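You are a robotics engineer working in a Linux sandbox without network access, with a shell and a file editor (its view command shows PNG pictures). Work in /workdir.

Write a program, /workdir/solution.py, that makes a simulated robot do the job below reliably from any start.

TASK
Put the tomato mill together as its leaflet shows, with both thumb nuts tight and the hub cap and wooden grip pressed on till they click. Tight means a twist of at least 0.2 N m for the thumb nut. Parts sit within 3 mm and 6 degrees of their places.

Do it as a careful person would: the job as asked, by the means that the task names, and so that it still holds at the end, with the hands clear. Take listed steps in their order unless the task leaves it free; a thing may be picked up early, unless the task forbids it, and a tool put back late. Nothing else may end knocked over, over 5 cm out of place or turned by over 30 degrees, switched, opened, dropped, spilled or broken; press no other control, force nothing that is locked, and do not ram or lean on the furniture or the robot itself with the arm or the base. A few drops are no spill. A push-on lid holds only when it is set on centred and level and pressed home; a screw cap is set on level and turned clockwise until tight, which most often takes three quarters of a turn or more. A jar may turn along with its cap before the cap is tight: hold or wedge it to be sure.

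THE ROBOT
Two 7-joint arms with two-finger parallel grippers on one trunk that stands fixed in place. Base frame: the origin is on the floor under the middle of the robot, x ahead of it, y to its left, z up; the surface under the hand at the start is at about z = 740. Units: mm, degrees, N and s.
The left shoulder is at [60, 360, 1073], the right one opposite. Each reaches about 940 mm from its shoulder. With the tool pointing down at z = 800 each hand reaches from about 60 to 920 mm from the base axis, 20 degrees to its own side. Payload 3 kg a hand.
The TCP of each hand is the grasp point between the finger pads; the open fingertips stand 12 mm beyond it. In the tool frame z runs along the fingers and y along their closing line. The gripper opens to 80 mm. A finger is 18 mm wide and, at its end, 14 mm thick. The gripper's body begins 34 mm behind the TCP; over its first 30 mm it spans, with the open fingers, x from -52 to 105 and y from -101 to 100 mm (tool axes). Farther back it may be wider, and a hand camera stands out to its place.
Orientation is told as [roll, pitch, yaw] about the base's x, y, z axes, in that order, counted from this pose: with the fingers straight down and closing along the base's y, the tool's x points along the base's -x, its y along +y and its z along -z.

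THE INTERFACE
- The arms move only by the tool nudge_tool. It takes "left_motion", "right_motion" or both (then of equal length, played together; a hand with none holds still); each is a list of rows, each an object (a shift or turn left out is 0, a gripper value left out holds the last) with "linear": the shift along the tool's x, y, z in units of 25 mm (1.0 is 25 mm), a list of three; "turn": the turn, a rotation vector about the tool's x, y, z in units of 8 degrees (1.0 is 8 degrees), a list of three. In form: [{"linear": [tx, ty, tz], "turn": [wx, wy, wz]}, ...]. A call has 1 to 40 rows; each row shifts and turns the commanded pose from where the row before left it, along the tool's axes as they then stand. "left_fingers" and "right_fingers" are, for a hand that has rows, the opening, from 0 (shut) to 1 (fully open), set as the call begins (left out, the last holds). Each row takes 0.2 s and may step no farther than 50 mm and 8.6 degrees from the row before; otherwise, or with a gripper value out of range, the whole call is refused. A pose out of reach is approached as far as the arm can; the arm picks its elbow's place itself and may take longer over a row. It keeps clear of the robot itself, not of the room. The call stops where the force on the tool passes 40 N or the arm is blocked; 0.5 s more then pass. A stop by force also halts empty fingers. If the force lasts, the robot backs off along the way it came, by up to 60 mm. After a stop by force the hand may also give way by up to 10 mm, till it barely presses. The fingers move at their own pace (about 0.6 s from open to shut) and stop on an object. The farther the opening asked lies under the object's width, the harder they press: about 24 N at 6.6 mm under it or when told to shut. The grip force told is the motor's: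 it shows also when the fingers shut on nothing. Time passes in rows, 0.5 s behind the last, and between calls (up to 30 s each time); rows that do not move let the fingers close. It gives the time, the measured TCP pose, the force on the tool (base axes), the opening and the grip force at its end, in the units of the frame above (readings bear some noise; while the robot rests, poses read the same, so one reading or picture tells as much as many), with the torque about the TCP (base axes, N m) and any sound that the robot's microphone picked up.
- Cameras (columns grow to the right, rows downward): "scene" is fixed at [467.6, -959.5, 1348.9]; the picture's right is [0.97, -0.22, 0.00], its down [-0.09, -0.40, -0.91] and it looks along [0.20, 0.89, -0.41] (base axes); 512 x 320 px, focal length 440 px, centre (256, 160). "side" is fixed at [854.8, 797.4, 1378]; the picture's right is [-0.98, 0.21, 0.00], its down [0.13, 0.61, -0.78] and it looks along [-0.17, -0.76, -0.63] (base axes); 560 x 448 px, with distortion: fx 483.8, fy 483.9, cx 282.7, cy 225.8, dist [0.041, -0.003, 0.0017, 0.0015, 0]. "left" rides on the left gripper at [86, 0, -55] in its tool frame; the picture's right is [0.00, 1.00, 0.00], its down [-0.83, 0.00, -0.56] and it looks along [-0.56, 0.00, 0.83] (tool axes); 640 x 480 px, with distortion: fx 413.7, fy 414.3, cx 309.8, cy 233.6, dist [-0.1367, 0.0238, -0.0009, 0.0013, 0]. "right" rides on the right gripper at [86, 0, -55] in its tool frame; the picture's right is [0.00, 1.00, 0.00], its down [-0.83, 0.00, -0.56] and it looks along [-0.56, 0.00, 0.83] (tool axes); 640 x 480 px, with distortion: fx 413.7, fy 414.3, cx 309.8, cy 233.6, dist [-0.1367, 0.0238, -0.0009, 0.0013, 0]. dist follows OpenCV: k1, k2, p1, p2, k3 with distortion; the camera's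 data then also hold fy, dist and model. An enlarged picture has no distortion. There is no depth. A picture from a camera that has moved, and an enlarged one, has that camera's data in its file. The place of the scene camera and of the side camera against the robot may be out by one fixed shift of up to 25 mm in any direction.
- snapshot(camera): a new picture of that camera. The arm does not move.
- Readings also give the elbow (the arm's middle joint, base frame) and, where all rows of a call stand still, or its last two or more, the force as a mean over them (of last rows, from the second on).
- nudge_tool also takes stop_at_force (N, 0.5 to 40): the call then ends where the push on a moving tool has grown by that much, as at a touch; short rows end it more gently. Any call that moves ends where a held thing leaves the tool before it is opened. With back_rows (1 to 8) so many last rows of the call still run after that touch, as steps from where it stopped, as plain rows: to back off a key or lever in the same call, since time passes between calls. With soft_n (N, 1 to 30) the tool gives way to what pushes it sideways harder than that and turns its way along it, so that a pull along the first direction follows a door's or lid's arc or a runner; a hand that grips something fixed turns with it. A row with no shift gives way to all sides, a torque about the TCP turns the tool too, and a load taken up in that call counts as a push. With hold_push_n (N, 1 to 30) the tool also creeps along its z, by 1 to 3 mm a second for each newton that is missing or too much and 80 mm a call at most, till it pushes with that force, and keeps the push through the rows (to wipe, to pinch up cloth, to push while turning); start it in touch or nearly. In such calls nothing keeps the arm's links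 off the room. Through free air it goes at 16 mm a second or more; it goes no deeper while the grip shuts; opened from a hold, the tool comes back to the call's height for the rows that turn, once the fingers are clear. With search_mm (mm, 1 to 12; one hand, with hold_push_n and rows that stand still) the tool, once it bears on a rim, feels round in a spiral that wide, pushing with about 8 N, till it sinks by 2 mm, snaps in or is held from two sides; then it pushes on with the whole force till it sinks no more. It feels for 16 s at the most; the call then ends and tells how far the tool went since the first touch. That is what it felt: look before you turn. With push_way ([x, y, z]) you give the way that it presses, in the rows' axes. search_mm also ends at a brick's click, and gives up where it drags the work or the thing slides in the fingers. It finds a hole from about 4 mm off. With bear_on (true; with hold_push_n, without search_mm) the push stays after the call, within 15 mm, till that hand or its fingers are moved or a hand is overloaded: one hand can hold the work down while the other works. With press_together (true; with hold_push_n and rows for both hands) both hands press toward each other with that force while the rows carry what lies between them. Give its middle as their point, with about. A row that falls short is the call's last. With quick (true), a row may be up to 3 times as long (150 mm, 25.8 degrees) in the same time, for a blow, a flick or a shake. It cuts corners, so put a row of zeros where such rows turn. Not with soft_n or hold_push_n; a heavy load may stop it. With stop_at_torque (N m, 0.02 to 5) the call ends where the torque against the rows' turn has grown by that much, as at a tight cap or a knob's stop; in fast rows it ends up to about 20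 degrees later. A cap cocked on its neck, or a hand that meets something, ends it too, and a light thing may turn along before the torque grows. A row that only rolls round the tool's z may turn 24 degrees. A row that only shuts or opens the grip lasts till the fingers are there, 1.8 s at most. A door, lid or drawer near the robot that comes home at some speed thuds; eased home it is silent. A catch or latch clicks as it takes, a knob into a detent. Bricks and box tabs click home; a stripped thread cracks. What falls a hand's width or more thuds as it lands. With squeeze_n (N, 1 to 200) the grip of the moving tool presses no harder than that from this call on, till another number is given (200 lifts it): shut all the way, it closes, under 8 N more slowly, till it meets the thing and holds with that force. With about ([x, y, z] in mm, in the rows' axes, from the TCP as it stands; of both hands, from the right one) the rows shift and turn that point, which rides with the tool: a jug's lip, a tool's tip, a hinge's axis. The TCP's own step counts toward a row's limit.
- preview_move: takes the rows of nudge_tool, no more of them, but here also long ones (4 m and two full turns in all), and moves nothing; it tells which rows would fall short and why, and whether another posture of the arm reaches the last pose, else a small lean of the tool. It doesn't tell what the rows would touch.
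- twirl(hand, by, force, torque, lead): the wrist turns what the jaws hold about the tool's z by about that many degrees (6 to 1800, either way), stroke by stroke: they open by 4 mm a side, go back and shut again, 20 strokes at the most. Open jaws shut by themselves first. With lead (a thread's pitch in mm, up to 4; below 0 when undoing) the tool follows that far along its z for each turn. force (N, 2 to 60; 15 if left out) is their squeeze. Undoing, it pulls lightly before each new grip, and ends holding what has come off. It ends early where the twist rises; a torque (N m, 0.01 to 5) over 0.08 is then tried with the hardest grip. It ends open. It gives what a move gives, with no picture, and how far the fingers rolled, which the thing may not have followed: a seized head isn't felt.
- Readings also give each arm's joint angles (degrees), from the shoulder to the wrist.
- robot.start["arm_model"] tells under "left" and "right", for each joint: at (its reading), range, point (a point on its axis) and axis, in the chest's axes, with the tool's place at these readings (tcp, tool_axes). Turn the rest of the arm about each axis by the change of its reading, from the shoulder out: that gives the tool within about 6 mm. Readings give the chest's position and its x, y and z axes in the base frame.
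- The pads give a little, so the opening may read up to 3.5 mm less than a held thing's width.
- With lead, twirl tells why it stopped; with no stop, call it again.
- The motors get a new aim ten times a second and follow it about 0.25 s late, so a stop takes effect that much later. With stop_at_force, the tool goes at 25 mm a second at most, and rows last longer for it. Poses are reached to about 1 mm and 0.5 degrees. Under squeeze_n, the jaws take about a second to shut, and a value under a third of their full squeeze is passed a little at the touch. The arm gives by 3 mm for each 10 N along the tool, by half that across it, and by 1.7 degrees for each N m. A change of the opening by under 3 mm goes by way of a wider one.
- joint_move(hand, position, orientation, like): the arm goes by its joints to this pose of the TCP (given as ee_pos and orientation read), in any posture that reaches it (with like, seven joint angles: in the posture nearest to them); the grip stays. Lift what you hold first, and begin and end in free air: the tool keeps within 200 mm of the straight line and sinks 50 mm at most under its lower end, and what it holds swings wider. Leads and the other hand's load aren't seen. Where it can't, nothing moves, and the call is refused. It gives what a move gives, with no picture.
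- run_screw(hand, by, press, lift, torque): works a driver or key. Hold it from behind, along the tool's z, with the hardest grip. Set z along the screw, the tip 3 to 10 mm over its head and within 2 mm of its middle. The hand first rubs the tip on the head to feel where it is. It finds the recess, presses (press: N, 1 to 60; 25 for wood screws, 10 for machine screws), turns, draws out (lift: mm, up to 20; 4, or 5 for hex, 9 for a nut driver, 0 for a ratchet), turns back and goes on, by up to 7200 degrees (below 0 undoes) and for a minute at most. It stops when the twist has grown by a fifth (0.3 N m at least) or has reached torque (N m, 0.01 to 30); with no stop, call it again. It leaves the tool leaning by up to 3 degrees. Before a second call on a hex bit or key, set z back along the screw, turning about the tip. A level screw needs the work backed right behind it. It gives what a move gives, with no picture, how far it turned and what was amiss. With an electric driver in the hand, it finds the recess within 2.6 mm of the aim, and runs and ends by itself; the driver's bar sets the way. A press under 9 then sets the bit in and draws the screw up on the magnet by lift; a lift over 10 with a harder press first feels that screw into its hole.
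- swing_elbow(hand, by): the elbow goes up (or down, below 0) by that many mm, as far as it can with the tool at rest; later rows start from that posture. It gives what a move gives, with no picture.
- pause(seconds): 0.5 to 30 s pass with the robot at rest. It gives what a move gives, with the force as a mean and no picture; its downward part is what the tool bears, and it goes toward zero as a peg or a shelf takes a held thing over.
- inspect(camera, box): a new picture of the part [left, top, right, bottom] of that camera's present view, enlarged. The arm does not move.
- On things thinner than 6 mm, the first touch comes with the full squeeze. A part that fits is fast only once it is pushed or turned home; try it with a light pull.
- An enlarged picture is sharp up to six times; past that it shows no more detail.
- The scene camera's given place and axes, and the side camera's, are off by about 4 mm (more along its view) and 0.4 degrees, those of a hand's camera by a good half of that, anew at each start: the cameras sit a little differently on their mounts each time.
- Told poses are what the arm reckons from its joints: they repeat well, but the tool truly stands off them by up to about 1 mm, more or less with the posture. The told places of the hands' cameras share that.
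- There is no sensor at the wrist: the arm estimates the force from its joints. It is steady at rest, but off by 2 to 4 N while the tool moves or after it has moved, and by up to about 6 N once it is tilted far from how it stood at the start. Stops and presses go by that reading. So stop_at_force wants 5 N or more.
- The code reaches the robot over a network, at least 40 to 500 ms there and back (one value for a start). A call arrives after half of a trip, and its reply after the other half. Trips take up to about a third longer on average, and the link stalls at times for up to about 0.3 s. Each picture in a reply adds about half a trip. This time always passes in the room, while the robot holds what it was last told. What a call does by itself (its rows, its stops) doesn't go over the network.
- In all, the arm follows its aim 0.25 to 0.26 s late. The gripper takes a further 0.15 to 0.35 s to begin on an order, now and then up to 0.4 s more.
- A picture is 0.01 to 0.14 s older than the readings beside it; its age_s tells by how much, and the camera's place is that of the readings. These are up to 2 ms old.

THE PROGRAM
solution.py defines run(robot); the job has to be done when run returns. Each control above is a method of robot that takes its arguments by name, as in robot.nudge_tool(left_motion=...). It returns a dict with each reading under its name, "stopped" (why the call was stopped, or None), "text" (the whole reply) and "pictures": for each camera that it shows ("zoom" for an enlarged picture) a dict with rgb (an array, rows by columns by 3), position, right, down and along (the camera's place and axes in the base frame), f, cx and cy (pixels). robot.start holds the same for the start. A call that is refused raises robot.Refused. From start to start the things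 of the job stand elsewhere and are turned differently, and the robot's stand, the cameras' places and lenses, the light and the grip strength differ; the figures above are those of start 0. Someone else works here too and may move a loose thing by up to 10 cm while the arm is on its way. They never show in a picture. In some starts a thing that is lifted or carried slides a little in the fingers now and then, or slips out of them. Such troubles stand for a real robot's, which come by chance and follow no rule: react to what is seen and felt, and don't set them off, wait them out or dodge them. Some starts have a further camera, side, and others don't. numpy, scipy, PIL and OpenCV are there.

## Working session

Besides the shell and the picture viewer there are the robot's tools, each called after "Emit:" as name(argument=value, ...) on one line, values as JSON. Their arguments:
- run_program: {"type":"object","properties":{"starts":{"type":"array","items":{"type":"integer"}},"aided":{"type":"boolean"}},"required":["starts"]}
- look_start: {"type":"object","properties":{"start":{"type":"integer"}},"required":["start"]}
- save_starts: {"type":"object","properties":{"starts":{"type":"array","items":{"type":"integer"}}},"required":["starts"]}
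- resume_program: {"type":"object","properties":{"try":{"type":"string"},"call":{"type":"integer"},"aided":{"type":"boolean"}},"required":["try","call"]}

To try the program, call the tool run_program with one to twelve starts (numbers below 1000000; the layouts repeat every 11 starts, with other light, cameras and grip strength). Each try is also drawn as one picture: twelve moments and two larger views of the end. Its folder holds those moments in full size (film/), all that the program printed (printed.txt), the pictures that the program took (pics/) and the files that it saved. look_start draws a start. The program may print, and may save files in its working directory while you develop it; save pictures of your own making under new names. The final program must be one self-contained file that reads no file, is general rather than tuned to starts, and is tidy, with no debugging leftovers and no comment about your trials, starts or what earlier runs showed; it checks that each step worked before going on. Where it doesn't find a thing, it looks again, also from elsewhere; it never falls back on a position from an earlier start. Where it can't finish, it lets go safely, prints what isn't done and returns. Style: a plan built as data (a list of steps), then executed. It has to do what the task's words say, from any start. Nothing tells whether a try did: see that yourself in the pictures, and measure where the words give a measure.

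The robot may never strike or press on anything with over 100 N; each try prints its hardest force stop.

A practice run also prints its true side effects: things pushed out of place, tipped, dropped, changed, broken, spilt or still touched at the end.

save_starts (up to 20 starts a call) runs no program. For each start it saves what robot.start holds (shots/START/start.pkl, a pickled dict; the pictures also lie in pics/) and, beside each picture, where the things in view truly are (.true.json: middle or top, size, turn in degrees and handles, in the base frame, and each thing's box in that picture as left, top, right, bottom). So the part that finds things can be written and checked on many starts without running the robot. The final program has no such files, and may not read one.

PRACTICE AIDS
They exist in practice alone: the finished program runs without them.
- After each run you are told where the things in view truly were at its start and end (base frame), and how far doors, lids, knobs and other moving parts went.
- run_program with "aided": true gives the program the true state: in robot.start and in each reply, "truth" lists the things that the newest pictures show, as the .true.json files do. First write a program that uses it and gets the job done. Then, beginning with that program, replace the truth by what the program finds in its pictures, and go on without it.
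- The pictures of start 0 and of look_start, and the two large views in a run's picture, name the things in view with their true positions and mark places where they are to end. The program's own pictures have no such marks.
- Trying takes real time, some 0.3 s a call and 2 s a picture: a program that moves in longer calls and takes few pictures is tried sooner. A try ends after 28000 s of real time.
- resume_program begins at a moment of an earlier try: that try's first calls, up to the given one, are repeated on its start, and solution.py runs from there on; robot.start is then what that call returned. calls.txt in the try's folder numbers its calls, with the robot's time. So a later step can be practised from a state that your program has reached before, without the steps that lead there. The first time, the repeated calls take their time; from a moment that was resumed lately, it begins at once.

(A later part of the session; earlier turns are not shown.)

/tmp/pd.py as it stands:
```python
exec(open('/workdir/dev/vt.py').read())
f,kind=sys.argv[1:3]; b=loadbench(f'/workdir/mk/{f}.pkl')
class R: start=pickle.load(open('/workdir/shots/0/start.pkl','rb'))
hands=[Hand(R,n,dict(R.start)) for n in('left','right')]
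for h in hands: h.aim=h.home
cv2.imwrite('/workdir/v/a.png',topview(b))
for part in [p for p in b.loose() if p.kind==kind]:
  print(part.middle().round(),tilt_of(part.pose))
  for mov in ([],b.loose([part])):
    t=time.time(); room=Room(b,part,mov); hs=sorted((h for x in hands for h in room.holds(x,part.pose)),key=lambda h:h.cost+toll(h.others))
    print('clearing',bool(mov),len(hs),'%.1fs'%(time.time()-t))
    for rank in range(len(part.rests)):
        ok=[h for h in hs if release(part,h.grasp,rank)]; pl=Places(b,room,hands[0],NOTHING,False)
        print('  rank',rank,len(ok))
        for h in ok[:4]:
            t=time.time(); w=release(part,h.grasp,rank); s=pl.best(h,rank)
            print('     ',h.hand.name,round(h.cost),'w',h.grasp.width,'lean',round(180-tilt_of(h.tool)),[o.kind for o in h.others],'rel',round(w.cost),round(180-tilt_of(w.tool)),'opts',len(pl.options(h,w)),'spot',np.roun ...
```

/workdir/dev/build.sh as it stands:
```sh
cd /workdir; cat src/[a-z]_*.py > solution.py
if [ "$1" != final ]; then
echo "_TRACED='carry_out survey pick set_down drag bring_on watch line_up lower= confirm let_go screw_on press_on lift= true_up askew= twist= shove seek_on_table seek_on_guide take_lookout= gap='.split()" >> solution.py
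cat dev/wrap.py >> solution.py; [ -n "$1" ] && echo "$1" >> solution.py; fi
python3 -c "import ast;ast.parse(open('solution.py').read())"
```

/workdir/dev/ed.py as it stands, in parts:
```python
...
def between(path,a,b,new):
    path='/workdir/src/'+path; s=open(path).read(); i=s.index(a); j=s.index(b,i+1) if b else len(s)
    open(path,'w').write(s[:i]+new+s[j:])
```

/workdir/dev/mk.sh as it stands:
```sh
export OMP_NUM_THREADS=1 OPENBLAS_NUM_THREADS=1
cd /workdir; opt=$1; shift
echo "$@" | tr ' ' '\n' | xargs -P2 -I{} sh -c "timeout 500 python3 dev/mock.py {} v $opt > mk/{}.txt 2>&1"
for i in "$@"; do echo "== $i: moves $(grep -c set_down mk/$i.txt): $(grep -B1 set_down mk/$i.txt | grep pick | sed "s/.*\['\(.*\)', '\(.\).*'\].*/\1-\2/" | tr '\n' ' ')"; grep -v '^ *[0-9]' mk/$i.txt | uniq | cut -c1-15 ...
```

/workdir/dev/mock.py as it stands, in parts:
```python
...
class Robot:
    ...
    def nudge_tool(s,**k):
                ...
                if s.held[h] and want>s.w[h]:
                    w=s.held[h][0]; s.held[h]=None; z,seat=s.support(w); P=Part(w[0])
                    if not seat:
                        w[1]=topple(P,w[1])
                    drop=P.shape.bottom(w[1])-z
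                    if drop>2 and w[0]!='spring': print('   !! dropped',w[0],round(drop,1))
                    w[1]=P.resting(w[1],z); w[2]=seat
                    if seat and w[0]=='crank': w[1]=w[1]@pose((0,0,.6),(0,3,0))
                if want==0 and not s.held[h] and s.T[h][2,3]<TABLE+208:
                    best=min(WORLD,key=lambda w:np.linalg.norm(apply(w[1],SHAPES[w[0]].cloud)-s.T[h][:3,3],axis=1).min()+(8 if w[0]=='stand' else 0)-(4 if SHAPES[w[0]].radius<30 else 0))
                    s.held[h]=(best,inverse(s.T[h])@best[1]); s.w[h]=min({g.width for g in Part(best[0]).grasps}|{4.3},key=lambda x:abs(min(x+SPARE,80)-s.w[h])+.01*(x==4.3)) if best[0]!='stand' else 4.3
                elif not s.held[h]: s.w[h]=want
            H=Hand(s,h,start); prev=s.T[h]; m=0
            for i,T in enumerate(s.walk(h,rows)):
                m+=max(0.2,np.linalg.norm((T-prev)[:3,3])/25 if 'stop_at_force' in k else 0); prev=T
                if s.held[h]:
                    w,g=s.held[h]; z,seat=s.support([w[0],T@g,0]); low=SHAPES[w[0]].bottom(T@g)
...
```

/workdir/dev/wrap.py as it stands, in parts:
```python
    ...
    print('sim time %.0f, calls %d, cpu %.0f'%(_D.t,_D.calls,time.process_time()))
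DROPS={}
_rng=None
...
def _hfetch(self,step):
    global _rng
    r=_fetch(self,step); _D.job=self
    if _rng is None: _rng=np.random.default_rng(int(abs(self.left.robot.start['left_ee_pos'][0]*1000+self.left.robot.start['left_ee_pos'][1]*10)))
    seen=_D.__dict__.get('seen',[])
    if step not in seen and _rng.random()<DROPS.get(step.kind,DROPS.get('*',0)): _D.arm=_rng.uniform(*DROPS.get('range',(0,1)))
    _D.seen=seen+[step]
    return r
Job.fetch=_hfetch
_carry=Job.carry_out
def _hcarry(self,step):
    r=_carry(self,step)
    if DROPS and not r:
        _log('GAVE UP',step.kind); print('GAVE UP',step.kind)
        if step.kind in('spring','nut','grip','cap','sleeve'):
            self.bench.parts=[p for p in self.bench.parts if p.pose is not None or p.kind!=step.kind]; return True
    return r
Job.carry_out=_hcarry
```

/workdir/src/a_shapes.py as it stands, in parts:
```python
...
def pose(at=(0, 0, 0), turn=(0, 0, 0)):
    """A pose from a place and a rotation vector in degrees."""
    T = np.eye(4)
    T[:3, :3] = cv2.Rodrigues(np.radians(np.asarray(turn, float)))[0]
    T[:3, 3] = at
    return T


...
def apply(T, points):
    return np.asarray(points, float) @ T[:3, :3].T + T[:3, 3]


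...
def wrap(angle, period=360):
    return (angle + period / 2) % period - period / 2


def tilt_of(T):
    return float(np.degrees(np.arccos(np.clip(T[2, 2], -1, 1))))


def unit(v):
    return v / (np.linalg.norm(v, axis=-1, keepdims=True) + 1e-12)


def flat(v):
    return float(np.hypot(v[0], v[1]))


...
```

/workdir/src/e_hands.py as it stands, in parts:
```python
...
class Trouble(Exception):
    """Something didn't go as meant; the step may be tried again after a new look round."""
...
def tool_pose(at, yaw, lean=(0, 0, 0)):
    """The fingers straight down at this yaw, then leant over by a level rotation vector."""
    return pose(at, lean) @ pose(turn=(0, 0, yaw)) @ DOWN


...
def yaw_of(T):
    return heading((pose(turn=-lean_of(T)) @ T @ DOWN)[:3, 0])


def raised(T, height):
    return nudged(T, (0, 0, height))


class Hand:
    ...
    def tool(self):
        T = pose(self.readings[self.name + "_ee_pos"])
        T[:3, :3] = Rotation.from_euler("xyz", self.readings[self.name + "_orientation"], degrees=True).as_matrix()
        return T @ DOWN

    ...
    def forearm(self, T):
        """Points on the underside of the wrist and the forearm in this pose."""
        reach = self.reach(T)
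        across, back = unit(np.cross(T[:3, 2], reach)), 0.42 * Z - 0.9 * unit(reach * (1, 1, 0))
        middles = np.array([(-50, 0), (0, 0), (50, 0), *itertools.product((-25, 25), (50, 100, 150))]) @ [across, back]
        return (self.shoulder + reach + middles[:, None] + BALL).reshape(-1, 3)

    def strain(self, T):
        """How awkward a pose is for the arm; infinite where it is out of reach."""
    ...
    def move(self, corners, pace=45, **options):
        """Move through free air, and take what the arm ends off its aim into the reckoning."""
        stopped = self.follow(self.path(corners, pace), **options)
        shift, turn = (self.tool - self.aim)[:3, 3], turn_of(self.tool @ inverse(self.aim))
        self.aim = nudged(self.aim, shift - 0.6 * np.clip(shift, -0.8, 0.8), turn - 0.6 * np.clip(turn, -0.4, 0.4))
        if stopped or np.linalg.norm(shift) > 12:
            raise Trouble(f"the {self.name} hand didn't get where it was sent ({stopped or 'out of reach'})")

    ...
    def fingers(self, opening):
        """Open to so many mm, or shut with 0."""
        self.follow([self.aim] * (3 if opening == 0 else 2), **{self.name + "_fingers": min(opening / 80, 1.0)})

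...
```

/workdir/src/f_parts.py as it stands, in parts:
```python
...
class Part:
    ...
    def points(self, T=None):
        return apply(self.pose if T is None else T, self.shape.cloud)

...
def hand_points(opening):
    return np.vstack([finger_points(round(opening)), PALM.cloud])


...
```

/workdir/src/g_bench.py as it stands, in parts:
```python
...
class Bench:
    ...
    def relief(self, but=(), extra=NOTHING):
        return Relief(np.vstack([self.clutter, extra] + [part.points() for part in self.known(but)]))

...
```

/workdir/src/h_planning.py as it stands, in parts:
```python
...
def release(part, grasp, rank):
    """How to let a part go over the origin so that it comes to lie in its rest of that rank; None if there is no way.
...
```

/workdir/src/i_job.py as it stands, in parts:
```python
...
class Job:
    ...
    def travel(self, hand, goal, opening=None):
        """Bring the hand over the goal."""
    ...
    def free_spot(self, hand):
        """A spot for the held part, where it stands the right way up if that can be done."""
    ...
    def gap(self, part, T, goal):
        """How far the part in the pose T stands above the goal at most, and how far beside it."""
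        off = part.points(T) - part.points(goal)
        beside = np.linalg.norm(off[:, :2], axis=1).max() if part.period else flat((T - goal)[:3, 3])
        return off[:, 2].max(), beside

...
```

```bash
cd /workdir; sed -i "s/if want==0 and not s.held\[h\] and s.T\[h\]\[2,3\]<TABLE+208:/if want==0 and s.w[h]>0 and not s.held[h] and s.T[h][2,3]<TABLE+208:/" dev/mock.py; python3 - <<'E'
s=open('/workdir/dev/wrap.py').read()
s=s.replace("""    _D.seen=seen+[step]
""","""    _D.seen=seen+[step]
    if step not in seen and step.kind in DROPS.get('topple',()):
        hand=self.left; part=hand.held; at=self.free_spot(hand).release.tool[:3,3]; rel=self.bench.relief([part]); opts=[]
        for yaw in range(-180,180,20):
            for h in (30,45,60,80,110):
                T=tool_pose(at+h*Z,yaw)@pose(turn=(0,DROPS['topple'][step.kind],0))
                if hand.strain(T)<20 and hand.strain(tool_pose(at+h*Z,yaw))<20 and rel.gap(np.vstack([apply(T,hand_points(60)),hand.forearm(T),part.points(T@hand.carried)]),10)>6: opts.append((h+.05*abs(wrap(yaw-yaw_of(hand.aim)))+hand.strain(T),h,yaw,T))
        if opts:
            _,h,yaw,T=min(opts,key=lambda o:o[0]); self.travel(hand,T); hand.move([T],20)
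            _log('DROP',part.kind,'from',_r(apply(hand.tool@hand.carried,part.shape.middle),0),'tilt',round(tilt_of(hand.tool@hand.carried)))
            hand.held,part.pose=None,None; hand.fingers(60); hand.move([raised(hand.aim,60)])
            raise Trouble(f'the {part.kind} was toppled by the harness')
""")
open('/workdir/dev/wrap.py','w').write(s)
E
sh dev/build.sh "TRIES=5; DROPS.update({'topple':{'sieve':95,'spindle':60,'sleeve':70,'spring':60,'nut':95,'crank':95,'grip':70,'cap':100}})"; cat > /tmp/dbg.py <<'E'
_TRACED=[]; _mfit=fit; _mrun=run
_w=open('/workdir/dev/wrap.py').read()
class _D: pass
def _log(*a): print('   ##',*a)
def _r(v,n=1): return np.round(v,n)
exec(_w[_w.index('DROPS={}'):]); DROPS.update({'topple':{'sieve':95,'spindle':60,'sleeve':70,'spring':60,'nut':95,'crank':95,'grip':70,'cap':100}})
E
export OMP_NUM_THREADS=1 OPENBLAS_NUM_THREADS=1; time sh dev/mk.sh d 7 9; grep -v "^ *[0-9]" mk/7.txt | uniq | cut -c1-120 | tail -40
```

```text
== 7: moves 6: bridge-l spindle-r spindle-l cap-r sieve-r sieve-l 
   ## DROP sieve from [678. 297. 841.] tilt 95
   !! dropped sieve 61.7
sieve: the sieve was toppled by the harness
   ## DROP spindle from [836. 272. 831.] tilt 60
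   !! dropped spindle 36.4
spindle: the spindle was toppled by the harness
   ** pushes for spindle [(120, 'l', 0, 26, [12.0, -16.0], []), (120, 'l', 0, 26, [16.0, -13.0], [])]
   ** pushes for spindle [(125, 'l', 0, 26, [-3.0, -20.0], []), (150, 'l', 0, 26, [7.0, -19.0], [])]
   ** pushes for spindle [(151, 'l', 0, 26, [7.0, -19.0], []), (154, 'l', 0, 26, [2.0, -20.0], [])]
   ** pushes for spindle [(152, 'l', 0, 26, [7.0, -19.0], []), (154, 'l', 0, 26, [2.0, -20.0], [])]
   ** pushes for spindle [(152, 'l', 0, 26, [2.0, -20.0], []), (155, 'l', 0, 26, [7.0, -19.0], [])]
spindle: the spindle can't be brought to hand
== 9: moves 16: bridge-l sieve-r sieve-l spindle-r spindle-l sleeve-l sleeve-l spring-r spring-l crank-r grip-r grip-r cap-r 
   ## DROP sieve from [679. 292. 841.] tilt 95
   !! dropped sieve 61.7
sieve: the sieve was toppled by the harness
   ## DROP spindle from [661. 281. 835.] tilt 60
   !! dropped spindle 47.9
spindle: the spindle was toppled by the harness
   ## DROP sleeve from [660. 211. 788.] tilt 70
   !! dropped sleeve 35.7
sleeve: the sleeve was toppled by the harness
   ** pushes for sleeve [(13, 'l', 42, 0, [-16.0, 11.0], []), (14, 'l', 42, 0, [-17.0, 36.0], [])]
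   ## DROP sleeve from [636. 260. 788.] tilt 70
   !! dropped sleeve 35.7
   ## DROP sieve from [678. 297. 841.] tilt 95
   !! dropped sieve 61.7
sieve: the sieve was toppled by the harness
   ## DROP spindle from [836. 272. 831.] tilt 60
   !! dropped spindle 36.4
spindle: the spindle was toppled by the harness
   ** pushes for spindle [(120, 'l', 0, 26, [12.0, -16.0], []), (120, 'l', 0, 26, [16.0, -13.0], [])]
   ** pushes for spindle [(125, 'l', 0, 26, [-3.0, -20.0], []), (150, 'l', 0, 26, [7.0, -19.0], [])]
   ** pushes for spindle [(151, 'l', 0, 26, [7.0, -19.0], []), (154, 'l', 0, 26, [2.0, -20.0], [])]
   ** pushes for spindle [(152, 'l', 0, 26, [7.0, -19.0], []), (154, 'l', 0, 26, [2.0, -20.0], [])]
   ** pushes for spindle [(152, 'l', 0, 26, [2.0, -20.0], []), (155, 'l', 0, 26, [7.0, -19.0], [])]
spindle: the spindle can't be brought to hand
   ** pushes for spindle [(153, 'l', 0, 26, [2.0, -20.0], []), (157, 'l', 0, 26, [-3.0, -20.0], [])]
   ** pushes for spindle [(155, 'l', 0, 26, [2.0, -20.0], []), (162, 'l', 0, 26, [-3.0, -20.0], [])]
   ** pushes for spindle [(165, 'l', 0, 26, [2.0, -20.0], []), (167, 'l', 0, 26, [7.0, -19.0], [])]
GIVE UP
real	3m39.841s
user	4m54.217s
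sys	0m0.681s
```

```bash
cd /workdir; export OMP_NUM_THREADS=1 OPENBLAS_NUM_THREADS=1; python3 /tmp/pd.py 7_0 spindle; python3 /tmp/pd.py 9_0 sleeve;  python3 /tmp/pd.py 7_0 none
```

```text
[864. 302. 757.] 103.26267301985625
clearing False 4 0.0s
  rank 0 0
  rank 1 0
clearing True 4 0.1s
  rank 0 0
  rank 1 0
[660. 214. 749.] 89.9999998900175
clearing False 0 0.1s
  rank 0 0
  rank 1 0
clearing True 0 0.2s
  rank 0 0
  rank 1 0
```

View /workdir/v/a.png

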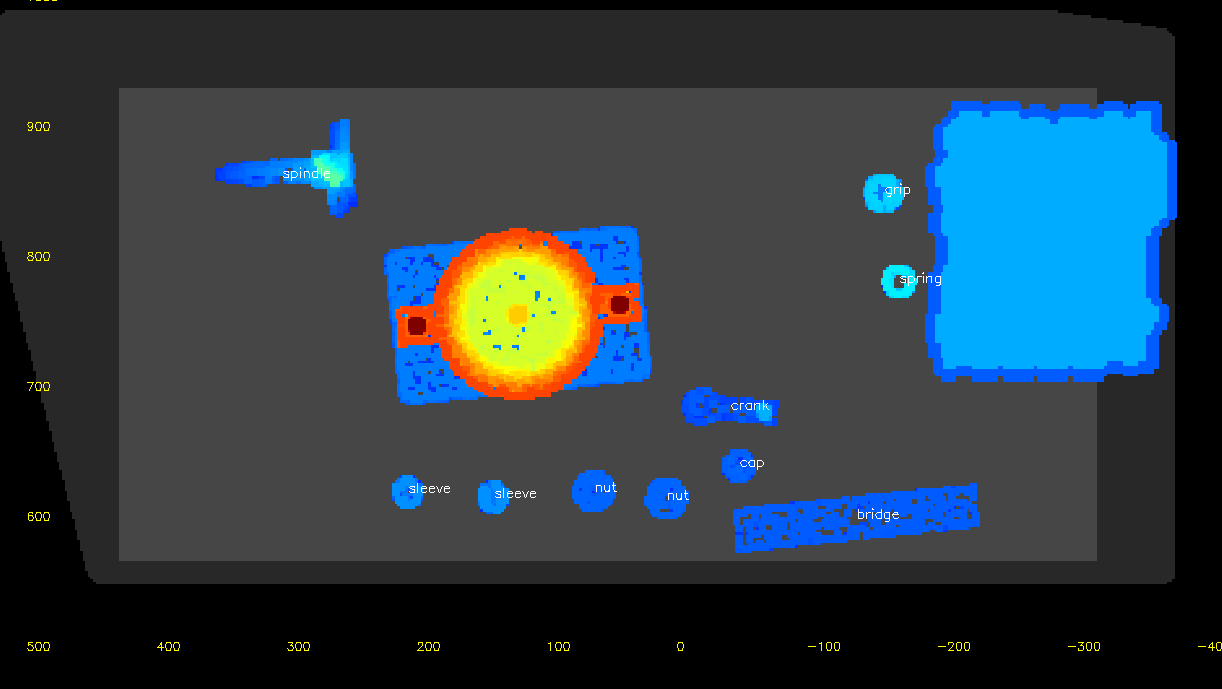

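```bash
cd /workdir; export OMP_NUM_THREADS=1 OPENBLAS_NUM_THREADS=1; cat > /tmp/e.py <<'E'
exec(open('/workdir/dev/ed.py').read())
between('h_planning.py','    up, axis = carried[:3, :3] @ rest','    options, leeway','''    axis = carried[:3, 2]
    ups = ([carried[:3, :3] @ apply(pose(turn=angle * Z), rest) for angle in range(0, 360, part.period)] if part.period
           else [rest[2] * axis + flat(rest) * unit(axis[2] * axis - Z + 1e-6 * X)])
    up = min(ups + [-up for up in ups] * part.flips, key=lambda up: up[2])
''')
E
python3 /tmp/e.py; python3 /tmp/pd.py 7_0 spindle; grep -v "^ *[0-9]" mk/9.txt | uniq | cut -c1-120 | tail -22; sh dev/build.sh "TRIES=5; DROPS.update({'topple':{'sieve':95,'spindle':60,'sleeve':70,'spring':60,'nut':95,'crank':95,'grip':70,'cap':100}})"; (sh dev/mk.sh d 7 1 2 3 4 5 6 8 10 11 > /tmp/mk1.txt 2>&1 &)
```

```text
[864. 302. 757.] 103.26267301985625
clearing False 4 0.1s
  rank 0 0
  rank 1 4
      left 74 w 3.4 lean 20 [] rel 0 20 opts 5392 spot 30.0 5.3s
      left 77 w 3.4 lean 28 [] rel 0 28 opts 5392 spot 34.0 4.0s
      left 116 w 20 lean 20 [] rel 0 20 opts 5392 spot 37.0 9.2s
      left 124 w 20 lean 40 [] rel 0 40 opts 5392 spot 42.0 5.9s
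clearing True 4 0.1s
  rank 0 0
  rank 1 4
      left 74 w 3.4 lean 20 [] rel 0 20 opts 9597 spot 30.0 6.1s
      left 77 w 3.4 lean 28 [] rel 0 28 opts 9597 spot 34.0 4.1s
      left 116 w 20 lean 20 [] rel 0 20 opts 9597 spot 37.0 10.3s
      left 124 w 20 lean 40 [] rel 0 40 opts 9597 spot 42.0 13.5s
   !! strain right [615.   1. 787.] 120 45
   !! strain right [615.   1. 796.] 120 45
   !! strain right [615.   1. 836.] 120 45
   !! strain right [615.   1. 875.] 120 45
   !! strain right [615.   1. 915.] 120 45
   !! hands close right
   !! strain right [615.   1. 955.] 120 45
   !! hands close right
   !! strain right [615.   1. 955.] 120 45
   !! hands close right
   ## DROP crank from [657. -42. 814.] tilt 95
   !! dropped crank 40.0
crank: the crank was toppled by the harness
   ## DROP grip from [704. -79. 797.] tilt 70
   !! dropped grip 39.1
grip: the grip was toppled by the harness
   ## DROP cap from [ 658. -141.  866.] tilt 100
   !! dropped cap 115.0
cap: the cap was toppled by the harness
   !! dropped cap 2.5
The mill is put together.
START 9 time 1818 calls 997 pics 234 cpu 219 fitted 13
```

Emit:
run_program(starts=[9], aided=true)

```text
start 9: the program ran to its end; ended at 4458 s after 1074 calls; force stops 0; side effects: none; picture: runs/025_start9/film.png
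truly, at the start (base frame, mm): mill stand middle [805.0, 110.0, 828.0], turned -95.0 degrees; catch cup middle [726.0, 316.0, 766.0], turned -100.0 degrees; mill bowl middle [887.0, 345.0, 765.0], turned -90.0 degrees; sieve disc middle [877.0, -62.0, 750.0], turned -88.0 degrees; paddle spindle middle [755.0, -62.0, 791.0], turned -85.0 degrees; steel spring middle [790.0, -170.0, 760.0], turned -78.0 degrees; bridge bar middle [696.0, 86.0, 746.0], turned -83.0 degrees; spacer sleeve middle [603.0, 178.0, 751.0], turned -104.0 degrees; spacer sleeve middle [661.0, 218.0, 751.0], turned -80.0 degrees; crank arm middle [665.0, -84.0, 754.0], turned -97.0 degrees; thumb nut middle [637.0, 71.0, 747.0], turned -8.0 degrees; thumb nut middle [583.0, 64.0, 747.0], turned -9.0 degrees; hub cap middle [718.0, -175.0, 747.0], turned -99.0 degrees; wooden grip middle [884.0, -166.0, 758.0], turned -118.0 degrees; drying rod middle [810.0, -222.0, 758.0], turned -90.0 degrees; drying rod middle [810.0, -249.0, 758.0], turned -90.0 degrees
truly, at the end (base frame, mm): mill stand middle [776.0, 120.0, 828.0], turned -94.0 degrees; catch cup middle [776.0, 120.0, 784.0], turned -104.0 degrees; mill bowl middle [775.0, 120.0, 843.0], turned -94.0 degrees; sieve disc middle [775.0, 119.0, 831.0], turned -33.0 degrees; paddle spindle middle [774.0, 123.0, 875.0], turned -94.0 degrees; steel spring middle [775.0, 119.0, 868.0], turned 10.0 degrees; bridge bar middle [776.0, 119.0, 896.0], turned -95.0 degrees; spacer sleeve middle [769.0, 42.0, 879.0], turned -78.0 degrees; spacer sleeve middle [781.0, 198.0, 879.0], turned -59.0 degrees; crank arm middle [665.0, -81.0, 748.0], turned 57.0 degrees; thumb nut middle [770.0, 42.0, 909.0], turned -55.0 degrees; thumb nut middle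 [781.0, 197.0, 909.0], turned 52.0 degrees; hub cap middle [718.0, -175.0, 747.0], turned -99.0 degrees; wooden grip middle [884.0, -166.0, 758.0], turned -118.0 degrees; notched rail middle [650.0, -530.0, 751.0], turned -90.0 degrees
sieve: the sieve was toppled by the harness
spindle: the spindle was toppled by the harness
sleeve: the sleeve was toppled by the harness
sleeve: the sleeve was toppled by the harness
spring: the spring was toppled by the harness
nut: the nut was toppled by the harness
nut: the nut was toppled by the harness
nut: the nut doesn't get tight
nut: the nut doesn't get tight
nut: the nut doesn't get tight
nut: the nut doesn't get tight
GAVE UP nut
crank: the crank was toppled by the harness
crank: neither hand can get at the crank
crank: neither hand can get at the crank
crank: neither hand can get at the crank
crank: neither hand can get at the crank
GAVE UP crank
Not done: crank, grip, crank, cap
sim time 4458, calls 1074, cpu 235
```

```bash
cd /workdir; grep -n "DROP\|TROUBLE\|sightings\|> shove\|> set_down\|> carry_out\|twirl" runs/025_start9/log.txt | sed 's/  */ /g' | cut -c1-230 | sed -n 8,200p; cat /tmp/mk1.txt | grep -v "## DROP\|toppled by\|!! dropped"
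```

```text
223: 255.0 #131 TROUBLE the sieve was toppled by the harness
233: 274.0 #141 sightings122 sieve (670,174,751) t0 m0.92 sc1.04 q0.48 | (672,176,751) t152 m0.74 sc0.87 q0.37 | (960,-339,769) t153 m0.68 sc0.70 q0.43 TRUE (671,174,750) y-29.0 t0 z(740,761)
241: 291.2 #146 sightings124 sleeve (599,126,751) t0 m0.99 sc1.08 q0.58 | (601,126,749) t90 m0.78 sc0.91 q0.38 | (601,127,767) t89 m0.61 sc0.74 q0.28 TRUE (600,126,751) y-59.0 t0 z(740,762)
265: 315.2 #162 > set_down left 
326: 362.1 #189 > carry_out spindle
346: 387.1 #201 > set_down right 
370: 427.2 #221 DROP spindle from (637,248,833) tilt 61
373: 430.6 #223 TROUBLE the spindle was toppled by the harness
381: 447.6 #233 sightings197 spindle (610,320,752) t102 m0.82 sc0.92 q0.45 | (609,313,769) t103 m0.64 sc0.75 q0.32 | (594,289,791) t0 m0.55 sc0.65 q0.27 TRUE (608,324,756) y-22.0 t103 z(703,809)
406: 487.2 #250 > set_down left 
474: 542.1 #283 > carry_out sleeve
497: 571.5 #297 DROP sleeve from (641,132,788) tilt 69
500: 574.5 #299 TROUBLE the sleeve was toppled by the harness
508: 595.6 #309 sightings261 sleeve (589,139,750) t89 m0.79 sc0.99 q0.33 | (586,139,768) t89 m0.68 sc0.77 q0.37 | (583,141,751) t0 m0.61 sc0.74 q0.28 TRUE (587,137,750) y84.0 t90 z(739,761)
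580: 648.9 #337 > carry_out sleeve
597: 673.8 #348 > set_down left 
620: 707.4 #366 DROP sleeve from (623,321,788) tilt 69
623: 710.9 #368 TROUBLE the sleeve was toppled by the harness
631: 729.7 #378 sightings331 sleeve (615,286,750) t89 m0.94 sc1.00 q0.57 | (613,286,767) t89 m0.84 sc0.92 q0.48 | (614,288,751) t0 m0.63 sc0.70 q0.35 TRUE (616,286,750) y-11.0 t90 z(736,763)
655: 762.6 #395 > set_down left 
710: 820.3 #425 > carry_out spring
730: 849.5 #439 > set_down right 
756: 896.1 #459 DROP spring from (675,-5,798) tilt 61
759: 899.0 #461 TROUBLE the spring was toppled by the harness
768: 921.7 #471 sightings393 spring (566,436,768) t90 m0.75 sc0.70 q0.55 | (603,40,750) t90 m0.72 sc0.86 q0.34 | (965,-123,768) t89 m0.68 sc0.56 q0.57 TRUE (599,35,751) y41.0 t90 z(739,762)
818: 997.5 #493 > set_down left 
843:1045.0 #512 > set_down left 
900:1099.0 #539 > carry_out bridge
976:1149.7 #571 > carry_out nut
998:1177.3 #584 DROP nut from (635,178,834) tilt 95
1001:1180.5 #586 TROUBLE the nut was toppled by the harness
1011:1200.7 #596 sightings529 nut (673,252,747) t0 m0.87 sc0.94 q0.52 | (675,252,747) t179 m0.84 sc0.94 q0.47 | (675,253,754) t88 m0.57 sc0.61 q0.35 TRUE (675,253,747) y19.0 t180 z(740,754)
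1064:1314.8 #622 twirl {'by': 1800, 'force': 25, 'torque': 0.35, 'lead': 1.25} ['fingers rolled: 1080.0', 'strokes: 7'] (769.3,42.2,922.2) 40.7 T (0.46,0.10,-0.01) STOP None
1066:1381.8 #624 twirl {'by': 1800, 'force': 25, 'torque': 0.35, 'lead': 1.25} ['fingers rolled: 910.0', 'strokes: 6'] (771.0,41.3,917.5) 40.8 T (0.22,0.28,-0.19) STOP None
1068:1432.8 #626 twirl {'by': 1800, 'force': 25, 'torque': 0.35, 'lead': 1.25} ['fingers rolled: 375.0', 'strokes: 5', 'stopped: the twist at the wrist rose to the torque asked for'] (769.7,41.5,917.5) 40.6 T (0.34,0.18,-0.06) STO
1089:1454.3 #636 > carry_out nut
1109:1477.2 #648 DROP nut from (666,243,837) tilt 97
1112:1480.2 #650 TROUBLE the nut was toppled by the harness
1120:1498.8 #660 sightings567 nut (607,143,747) t0 m0.89 sc0.98 q0.49 | (608,142,747) t179 m0.81 sc0.95 q0.41 | (608,137,754) t90 m0.56 sc0.60 q0.33 TRUE (609,142,747) y108.0 t180 z(740,754)
1171:1615.6 #688 twirl {'by': 1800, 'force': 25, 'torque': 0.35, 'lead': 1.25} ['fingers rolled: 1090.0', 'strokes: 7'] (781.4,197.0,921.5) 40.4 T (0.42,0.30,0.04) STOP None
1173:1682.0 #690 twirl {'by': 1800, 'force': 25, 'torque': 0.35, 'lead': 1.25} ['fingers rolled: 900.0', 'strokes: 6'] (781.3,197.1,919.4) 40.4 T (0.20,0.07,-0.22) STOP None
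1175:1748.1 #692 twirl {'by': 1800, 'force': 25, 'torque': 0.35, 'lead': 1.25} ['fingers rolled: 890.0', 'strokes: 6'] (781.3,197.0,916.5) 40.7 T (0.30,0.14,-0.02) STOP None
1189:1843.1 #702 twirl {'by': 1800, 'force': 25, 'torque': 0.35, 'lead': 1.25} ['fingers rolled: 900.0', 'strokes: 6'] (781.8,197.2,916.0) 40.7 T (0.33,0.08,-0.01) STOP None
1203:1939.2 #712 twirl {'by': 1800, 'force': 25, 'torque': 0.35, 'lead': 1.25} ['fingers rolled: 900.0', 'strokes: 6'] (781.4,197.2,915.2) 41.2 T (0.50,0.14,-0.25) STOP None
1217:2034.5 #722 twirl {'by': 1800, 'force': 25, 'torque': 0.35, 'lead': 1.25} ['fingers rolled: 900.0', 'strokes: 6'] (780.9,197.0,916.3) 41.0 T (0.45,0.09,-0.06) STOP None
1231:2129.5 #732 twirl {'by': 1800, 'force': 25, 'torque': 0.35, 'lead': 1.25} ['fingers rolled: 900.0', 'strokes: 6'] (781.7,196.6,915.6) 40.7 T (0.39,-0.06,-0.19) STOP None
1245:2156.3 #741 TROUBLE the nut doesn't get tight
1252:2172.0 #750 sightings591 nut (953,86,753) t90 m0.43 sc0.51 q0.21 | (774,-352,753) t90 m0.41 sc0.55 q0.14 | (959,-201,772) t89 m0.38 sc0.56 q0.07 TRUE (770,42,909) y-56.0 t0 z(902,916)
1271:2262.3 #760 twirl {'by': 1800, 'force': 25, 'torque': 0.35, 'lead': 1.25} ['fingers rolled: 1080.0', 'strokes: 7'] (781.8,196.9,918.0) 40.7 T (0.30,0.07,-0.11) STOP None
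1285:2358.2 #770 twirl {'by': 1800, 'force': 25, 'torque': 0.35, 'lead': 1.25} ['fingers rolled: 900.0', 'strokes: 6'] (781.2,196.6,915.7) 40.9 T (0.32,0.06,-0.09) STOP None
1299:2454.8 #780 twirl {'by': 1800, 'force': 25, 'torque': 0.35, 'lead': 1.25} ['fingers rolled: 900.0', 'strokes: 6'] (782.5,196.1,916.1) 41.3 T (0.41,-0.13,-0.11) STOP None
1313:2549.9 #790 twirl {'by': 1800, 'force': 25, 'torque': 0.35, 'lead': 1.25} ['fingers rolled: 900.0', 'strokes: 6'] (781.2,196.2,916.8) 40.7 T (0.37,0.09,-0.30) STOP None
1327:2644.1 #800 twirl {'by': 1800, 'force': 25, 'torque': 0.35, 'lead': 1.25} ['fingers rolled: 900.0', 'strokes: 6'] (781.5,197.4,915.6) 40.7 T (0.60,0.05,-0.03) STOP None
1341:2740.4 #810 twirl {'by': 1800, 'force': 25, 'torque': 0.35, 'lead': 1.25} ['fingers rolled: 900.0', 'strokes: 6'] (782.7,196.3,916.0) 40.7 T (0.33,0.01,-0.04) STOP None
1355:2836.4 #820 twirl {'by': 1800, 'force': 25, 'torque': 0.35, 'lead': 1.25} ['fingers rolled: 900.0', 'strokes: 6'] (781.3,196.2,916.0) 41.0 T (0.31,0.35,-0.03) STOP None
1369:2863.8 #829 TROUBLE the nut doesn't get tight
1376:2879.6 #838 sightings605 nut (832,-220,771) t89 m0.42 sc0.45 q0.25 | (817,-211,771) t89 m0.41 sc0.54 q0.14 | (774,-352,753) t90 m0.40 sc0.53 q0.14 TRUE (770,42,909) y-56.0 t0 z(902,916)
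1395:2968.0 #848 twirl {'by': 1800, 'force': 25, 'torque': 0.35, 'lead': 1.25} ['fingers rolled: 1080.0', 'strokes: 7'] (781.0,197.5,915.7) 40.7 T (0.16,0.44,0.08) STOP None
1409:3063.6 #858 twirl {'by': 1800, 'force': 25, 'torque': 0.35, 'lead': 1.25} ['fingers rolled: 900.0', 'strokes: 6'] (781.2,196.8,915.8) 40.7 T (0.49,0.01,-0.19) STOP None
1423:3159.9 #868 twirl {'by': 1800, 'force': 25, 'torque': 0.35, 'lead': 1.25} ['fingers rolled: 900.0', 'strokes: 6'] (781.8,197.2,916.2) 40.7 T (0.27,0.12,-0.07) STOP None
1437:3256.4 #878 twirl {'by': 1800, 'force': 25, 'torque': 0.35, 'lead': 1.25} ['fingers rolled: 900.0', 'strokes: 6'] (780.8,197.6,914.4) 40.7 T (0.26,0.20,0.00) STOP None
1451:3353.1 #888 twirl {'by': 1800, 'force': 25, 'torque': 0.35, 'lead': 1.25} ['fingers rolled: 900.0', 'strokes: 6'] (781.1,198.0,916.4) 41.0 T (0.39,0.07,-0.17) STOP None
1465:3450.2 #898 twirl {'by': 1800, 'force': 25, 'torque': 0.35, 'lead': 1.25} ['fingers rolled: 900.0', 'strokes: 6'] (781.1,196.3,915.2) 41.3 T (0.09,0.29,0.00) STOP None
1479:3546.9 #908 twirl {'by': 1800, 'force': 25, 'torque': 0.35, 'lead': 1.25} ['fingers rolled: 900.0', 'strokes: 6'] (781.1,196.7,916.9) 41.0 T (0.53,0.28,-0.21) STOP None
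1493:3573.7 #917 TROUBLE the nut doesn't get tight
1500:3589.1 #926 sightings619 nut (774,-352,753) t90 m0.40 sc0.54 q0.13 | (831,-211,772) t89 m0.39 sc0.50 q0.15 | (814,-211,772) t89 m0.39 sc0.52 q0.13 TRUE (770,42,909) y-56.0 t0 z(902,916)
1519:3679.3 #936 twirl {'by': 1800, 'force': 25, 'torque': 0.35, 'lead': 1.25} ['fingers rolled: 1080.0', 'strokes: 7'] (780.3,196.7,916.2) 40.7 T (0.20,0.35,0.01) STOP None
1533:3776.2 #946 twirl {'by': 1800, 'force': 25, 'torque': 0.35, 'lead': 1.25} ['fingers rolled: 900.0', 'strokes: 6'] (781.1,197.8,915.9) 40.7 T (0.30,0.27,-0.12) STOP None
1547:3873.7 #956 twirl {'by': 1800, 'force': 25, 'torque': 0.35, 'lead': 1.25} ['fingers rolled: 900.0', 'strokes: 6'] (781.8,196.4,916.7) 40.7 T (0.27,0.33,0.02) STOP None
1561:3969.4 #966 twirl {'by': 1800, 'force': 25, 'torque': 0.35, 'lead': 1.25} ['fingers rolled: 900.0', 'strokes: 6'] (781.1,197.1,915.2) 41.0 T (0.47,0.15,0.10) STOP None
1575:4065.3 #976 twirl {'by': 1800, 'force': 25, 'torque': 0.35, 'lead': 1.25} ['fingers rolled: 900.0', 'strokes: 6'] (781.6,196.6,918.7) 41.0 T (0.39,0.12,0.14) STOP None
1589:4162.7 #986 twirl {'by': 1800, 'force': 25, 'torque': 0.35, 'lead': 1.25} ['fingers rolled: 900.0', 'strokes: 6'] (781.7,196.2,915.8) 40.7 T (0.38,0.22,0.01) STOP None
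1603:4259.4 #996 twirl {'by': 1800, 'force': 25, 'torque': 0.35, 'lead': 1.25} ['fingers rolled: 900.0', 'strokes: 6'] (780.6,196.6,915.3) 40.7 T (0.34,0.23,0.00) STOP None
1617:4286.4 #1005 TROUBLE the nut doesn't get tight
1619:4286.4 #1005 > carry_out spindle
1636:4299.9 #1014 > carry_out crank
1656:4322.9 #1026 DROP crank from (654,-37,814) tilt 95
1659:4326.1 #1028 TROUBLE the crank was toppled by the harness
1667:4350.6 #1038 sightings642 crank (958,-163,750) t89 m0.79 sc0.90 q0.41 | (963,-132,750) t89 m0.78 sc0.89 q0.41 | (959,-195,768) t89 m0.77 sc0.88 q0.41 TRUE (665,-81,748) y57.0 t153 z(723,773)
1766:4379.0 #1042 TROUBLE neither hand can get at the crank
1779:4416.3 #1053 TROUBLE neither hand can get at the crank
1791:4436.5 #1063 TROUBLE neither hand can get at the crank
1802:4454.3 #1073 TROUBLE neither hand can get at the crank
== 7: moves 19: bridge-l spindle-r spindle-l cap-r sieve-r sieve-l spindle-l spindle-l sleeve-l sleeve-l spring-r spring-r nut-r crank-r crank-r grip-r grip-r 
== 1: moves 16: bridge-l sleeve-l spindle-r sieve-r sieve-r spindle-l sleeve-l sleeve-l spring-r spring-r crank-r grip-r grip-r 
   ** pushes for sleeve [(26, 'l', 38, 28, [-5.0, 40.0], []), (29, 'l', 34, 28, [6.0, 40.0], [])]
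== 2: moves 18: bridge-l spindle-r grip-r sleeve-l sieve-r sieve-l spindle-l sleeve-l sleeve-l spring-r spring-l bridge-l nut-r nut-l crank-r crank-r grip-r cap-r 
== 3: moves 19: bridge-l sieve-r sieve-l spindle-r spindle-l sleeve-l sleeve-l sleeve-l sleeve-l spring-r spring-r nut-r nut-r nut-r crank-r grip-r grip-r cap-r 
   ** pushes for sleeve [(20, 'l', 42, 0, [-40.0, -1.0], []), (20, 'l', 38, 0, [-44.0, 41.0], [])]
== 4: moves 15: bridge-l sieve-r sieve-l spindle-r spindle-r sleeve-l sleeve-l spring-r spring-r nut-r nut-r crank-r grip-r grip-r cap-r 
   !! held spindle hits crank 3.1 [693. -59. 757.]
   !! held spindle hits crank 2.8 [693. -59. 761.]
   !! held spindle hits crank 2.8 [693. -59. 764.]
== 5: moves 17: bridge-l spindle-r nut-l sieve-r sieve-l spindle-r spindle-l sleeve-l sleeve-l spring-r spring-l nut-l nut-l crank-r grip-r grip-r 
== 6: moves 16: bridge-l sieve-r sieve-l spindle-r spindle-l sleeve-l sleeve-l spring-r spring-r crank-r grip-r grip-r cap-r 
== 8: moves 17: bridge-l spindle-r sieve-r sieve-l spindle-r spindle-l sleeve-l sleeve-l spring-r spring-r nut-l nut-l crank-r grip-r grip-r cap-r cap-r 
== 10: moves 18: bridge-l sleeve-l sieve-r sieve-l spindle-r spindle-l sleeve-r sleeve-l sleeve-l spring-r cap-l spring-r nut-l nut-l crank-r grip-r grip-r 
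   ** pushes for sleeve [(26, 'l', 38, 28, [-5.0, 40.0], []), (30, 'l', 41, 0, [-7.0, 19.0], [])]
== 11: moves 18: bridge-l spindle-r grip-r nut-l sieve-r sieve-l spindle-l sleeve-l sleeve-l spring-r spring-r nut-r crank-r grip-r cap-r 
```

```bash
cd /workdir; ls; wc -l src/*; cat dev/build.sh
```

```text
dev
mk
pics
runs
shots
solution.py
src
start0
v
   224 src/a_shapes.py
    52 src/b_models.py
   264 src/c_vision.py
    96 src/d_search.py
   182 src/e_hands.py
   187 src/f_parts.py
   170 src/g_bench.py
   274 src/h_planning.py
   738 src/i_job.py
  2187 total
cd /workdir; cat src/[a-z]_*.py > solution.py
if [ "$1" != final ]; then
echo "_TRACED='carry_out survey pick set_down drag bring_on watch line_up lower= confirm let_go screw_on press_on lift= true_up askew= twist= shove seek_on_table seek_on_guide take_lookout= gap='.split()" >> solution.py
cat dev/wrap.py >> solution.py; [ -n "$1" ] && echo "$1" >> solution.py; fi
python3 -c "import ast;ast.parse(open('solution.py').read())"
```

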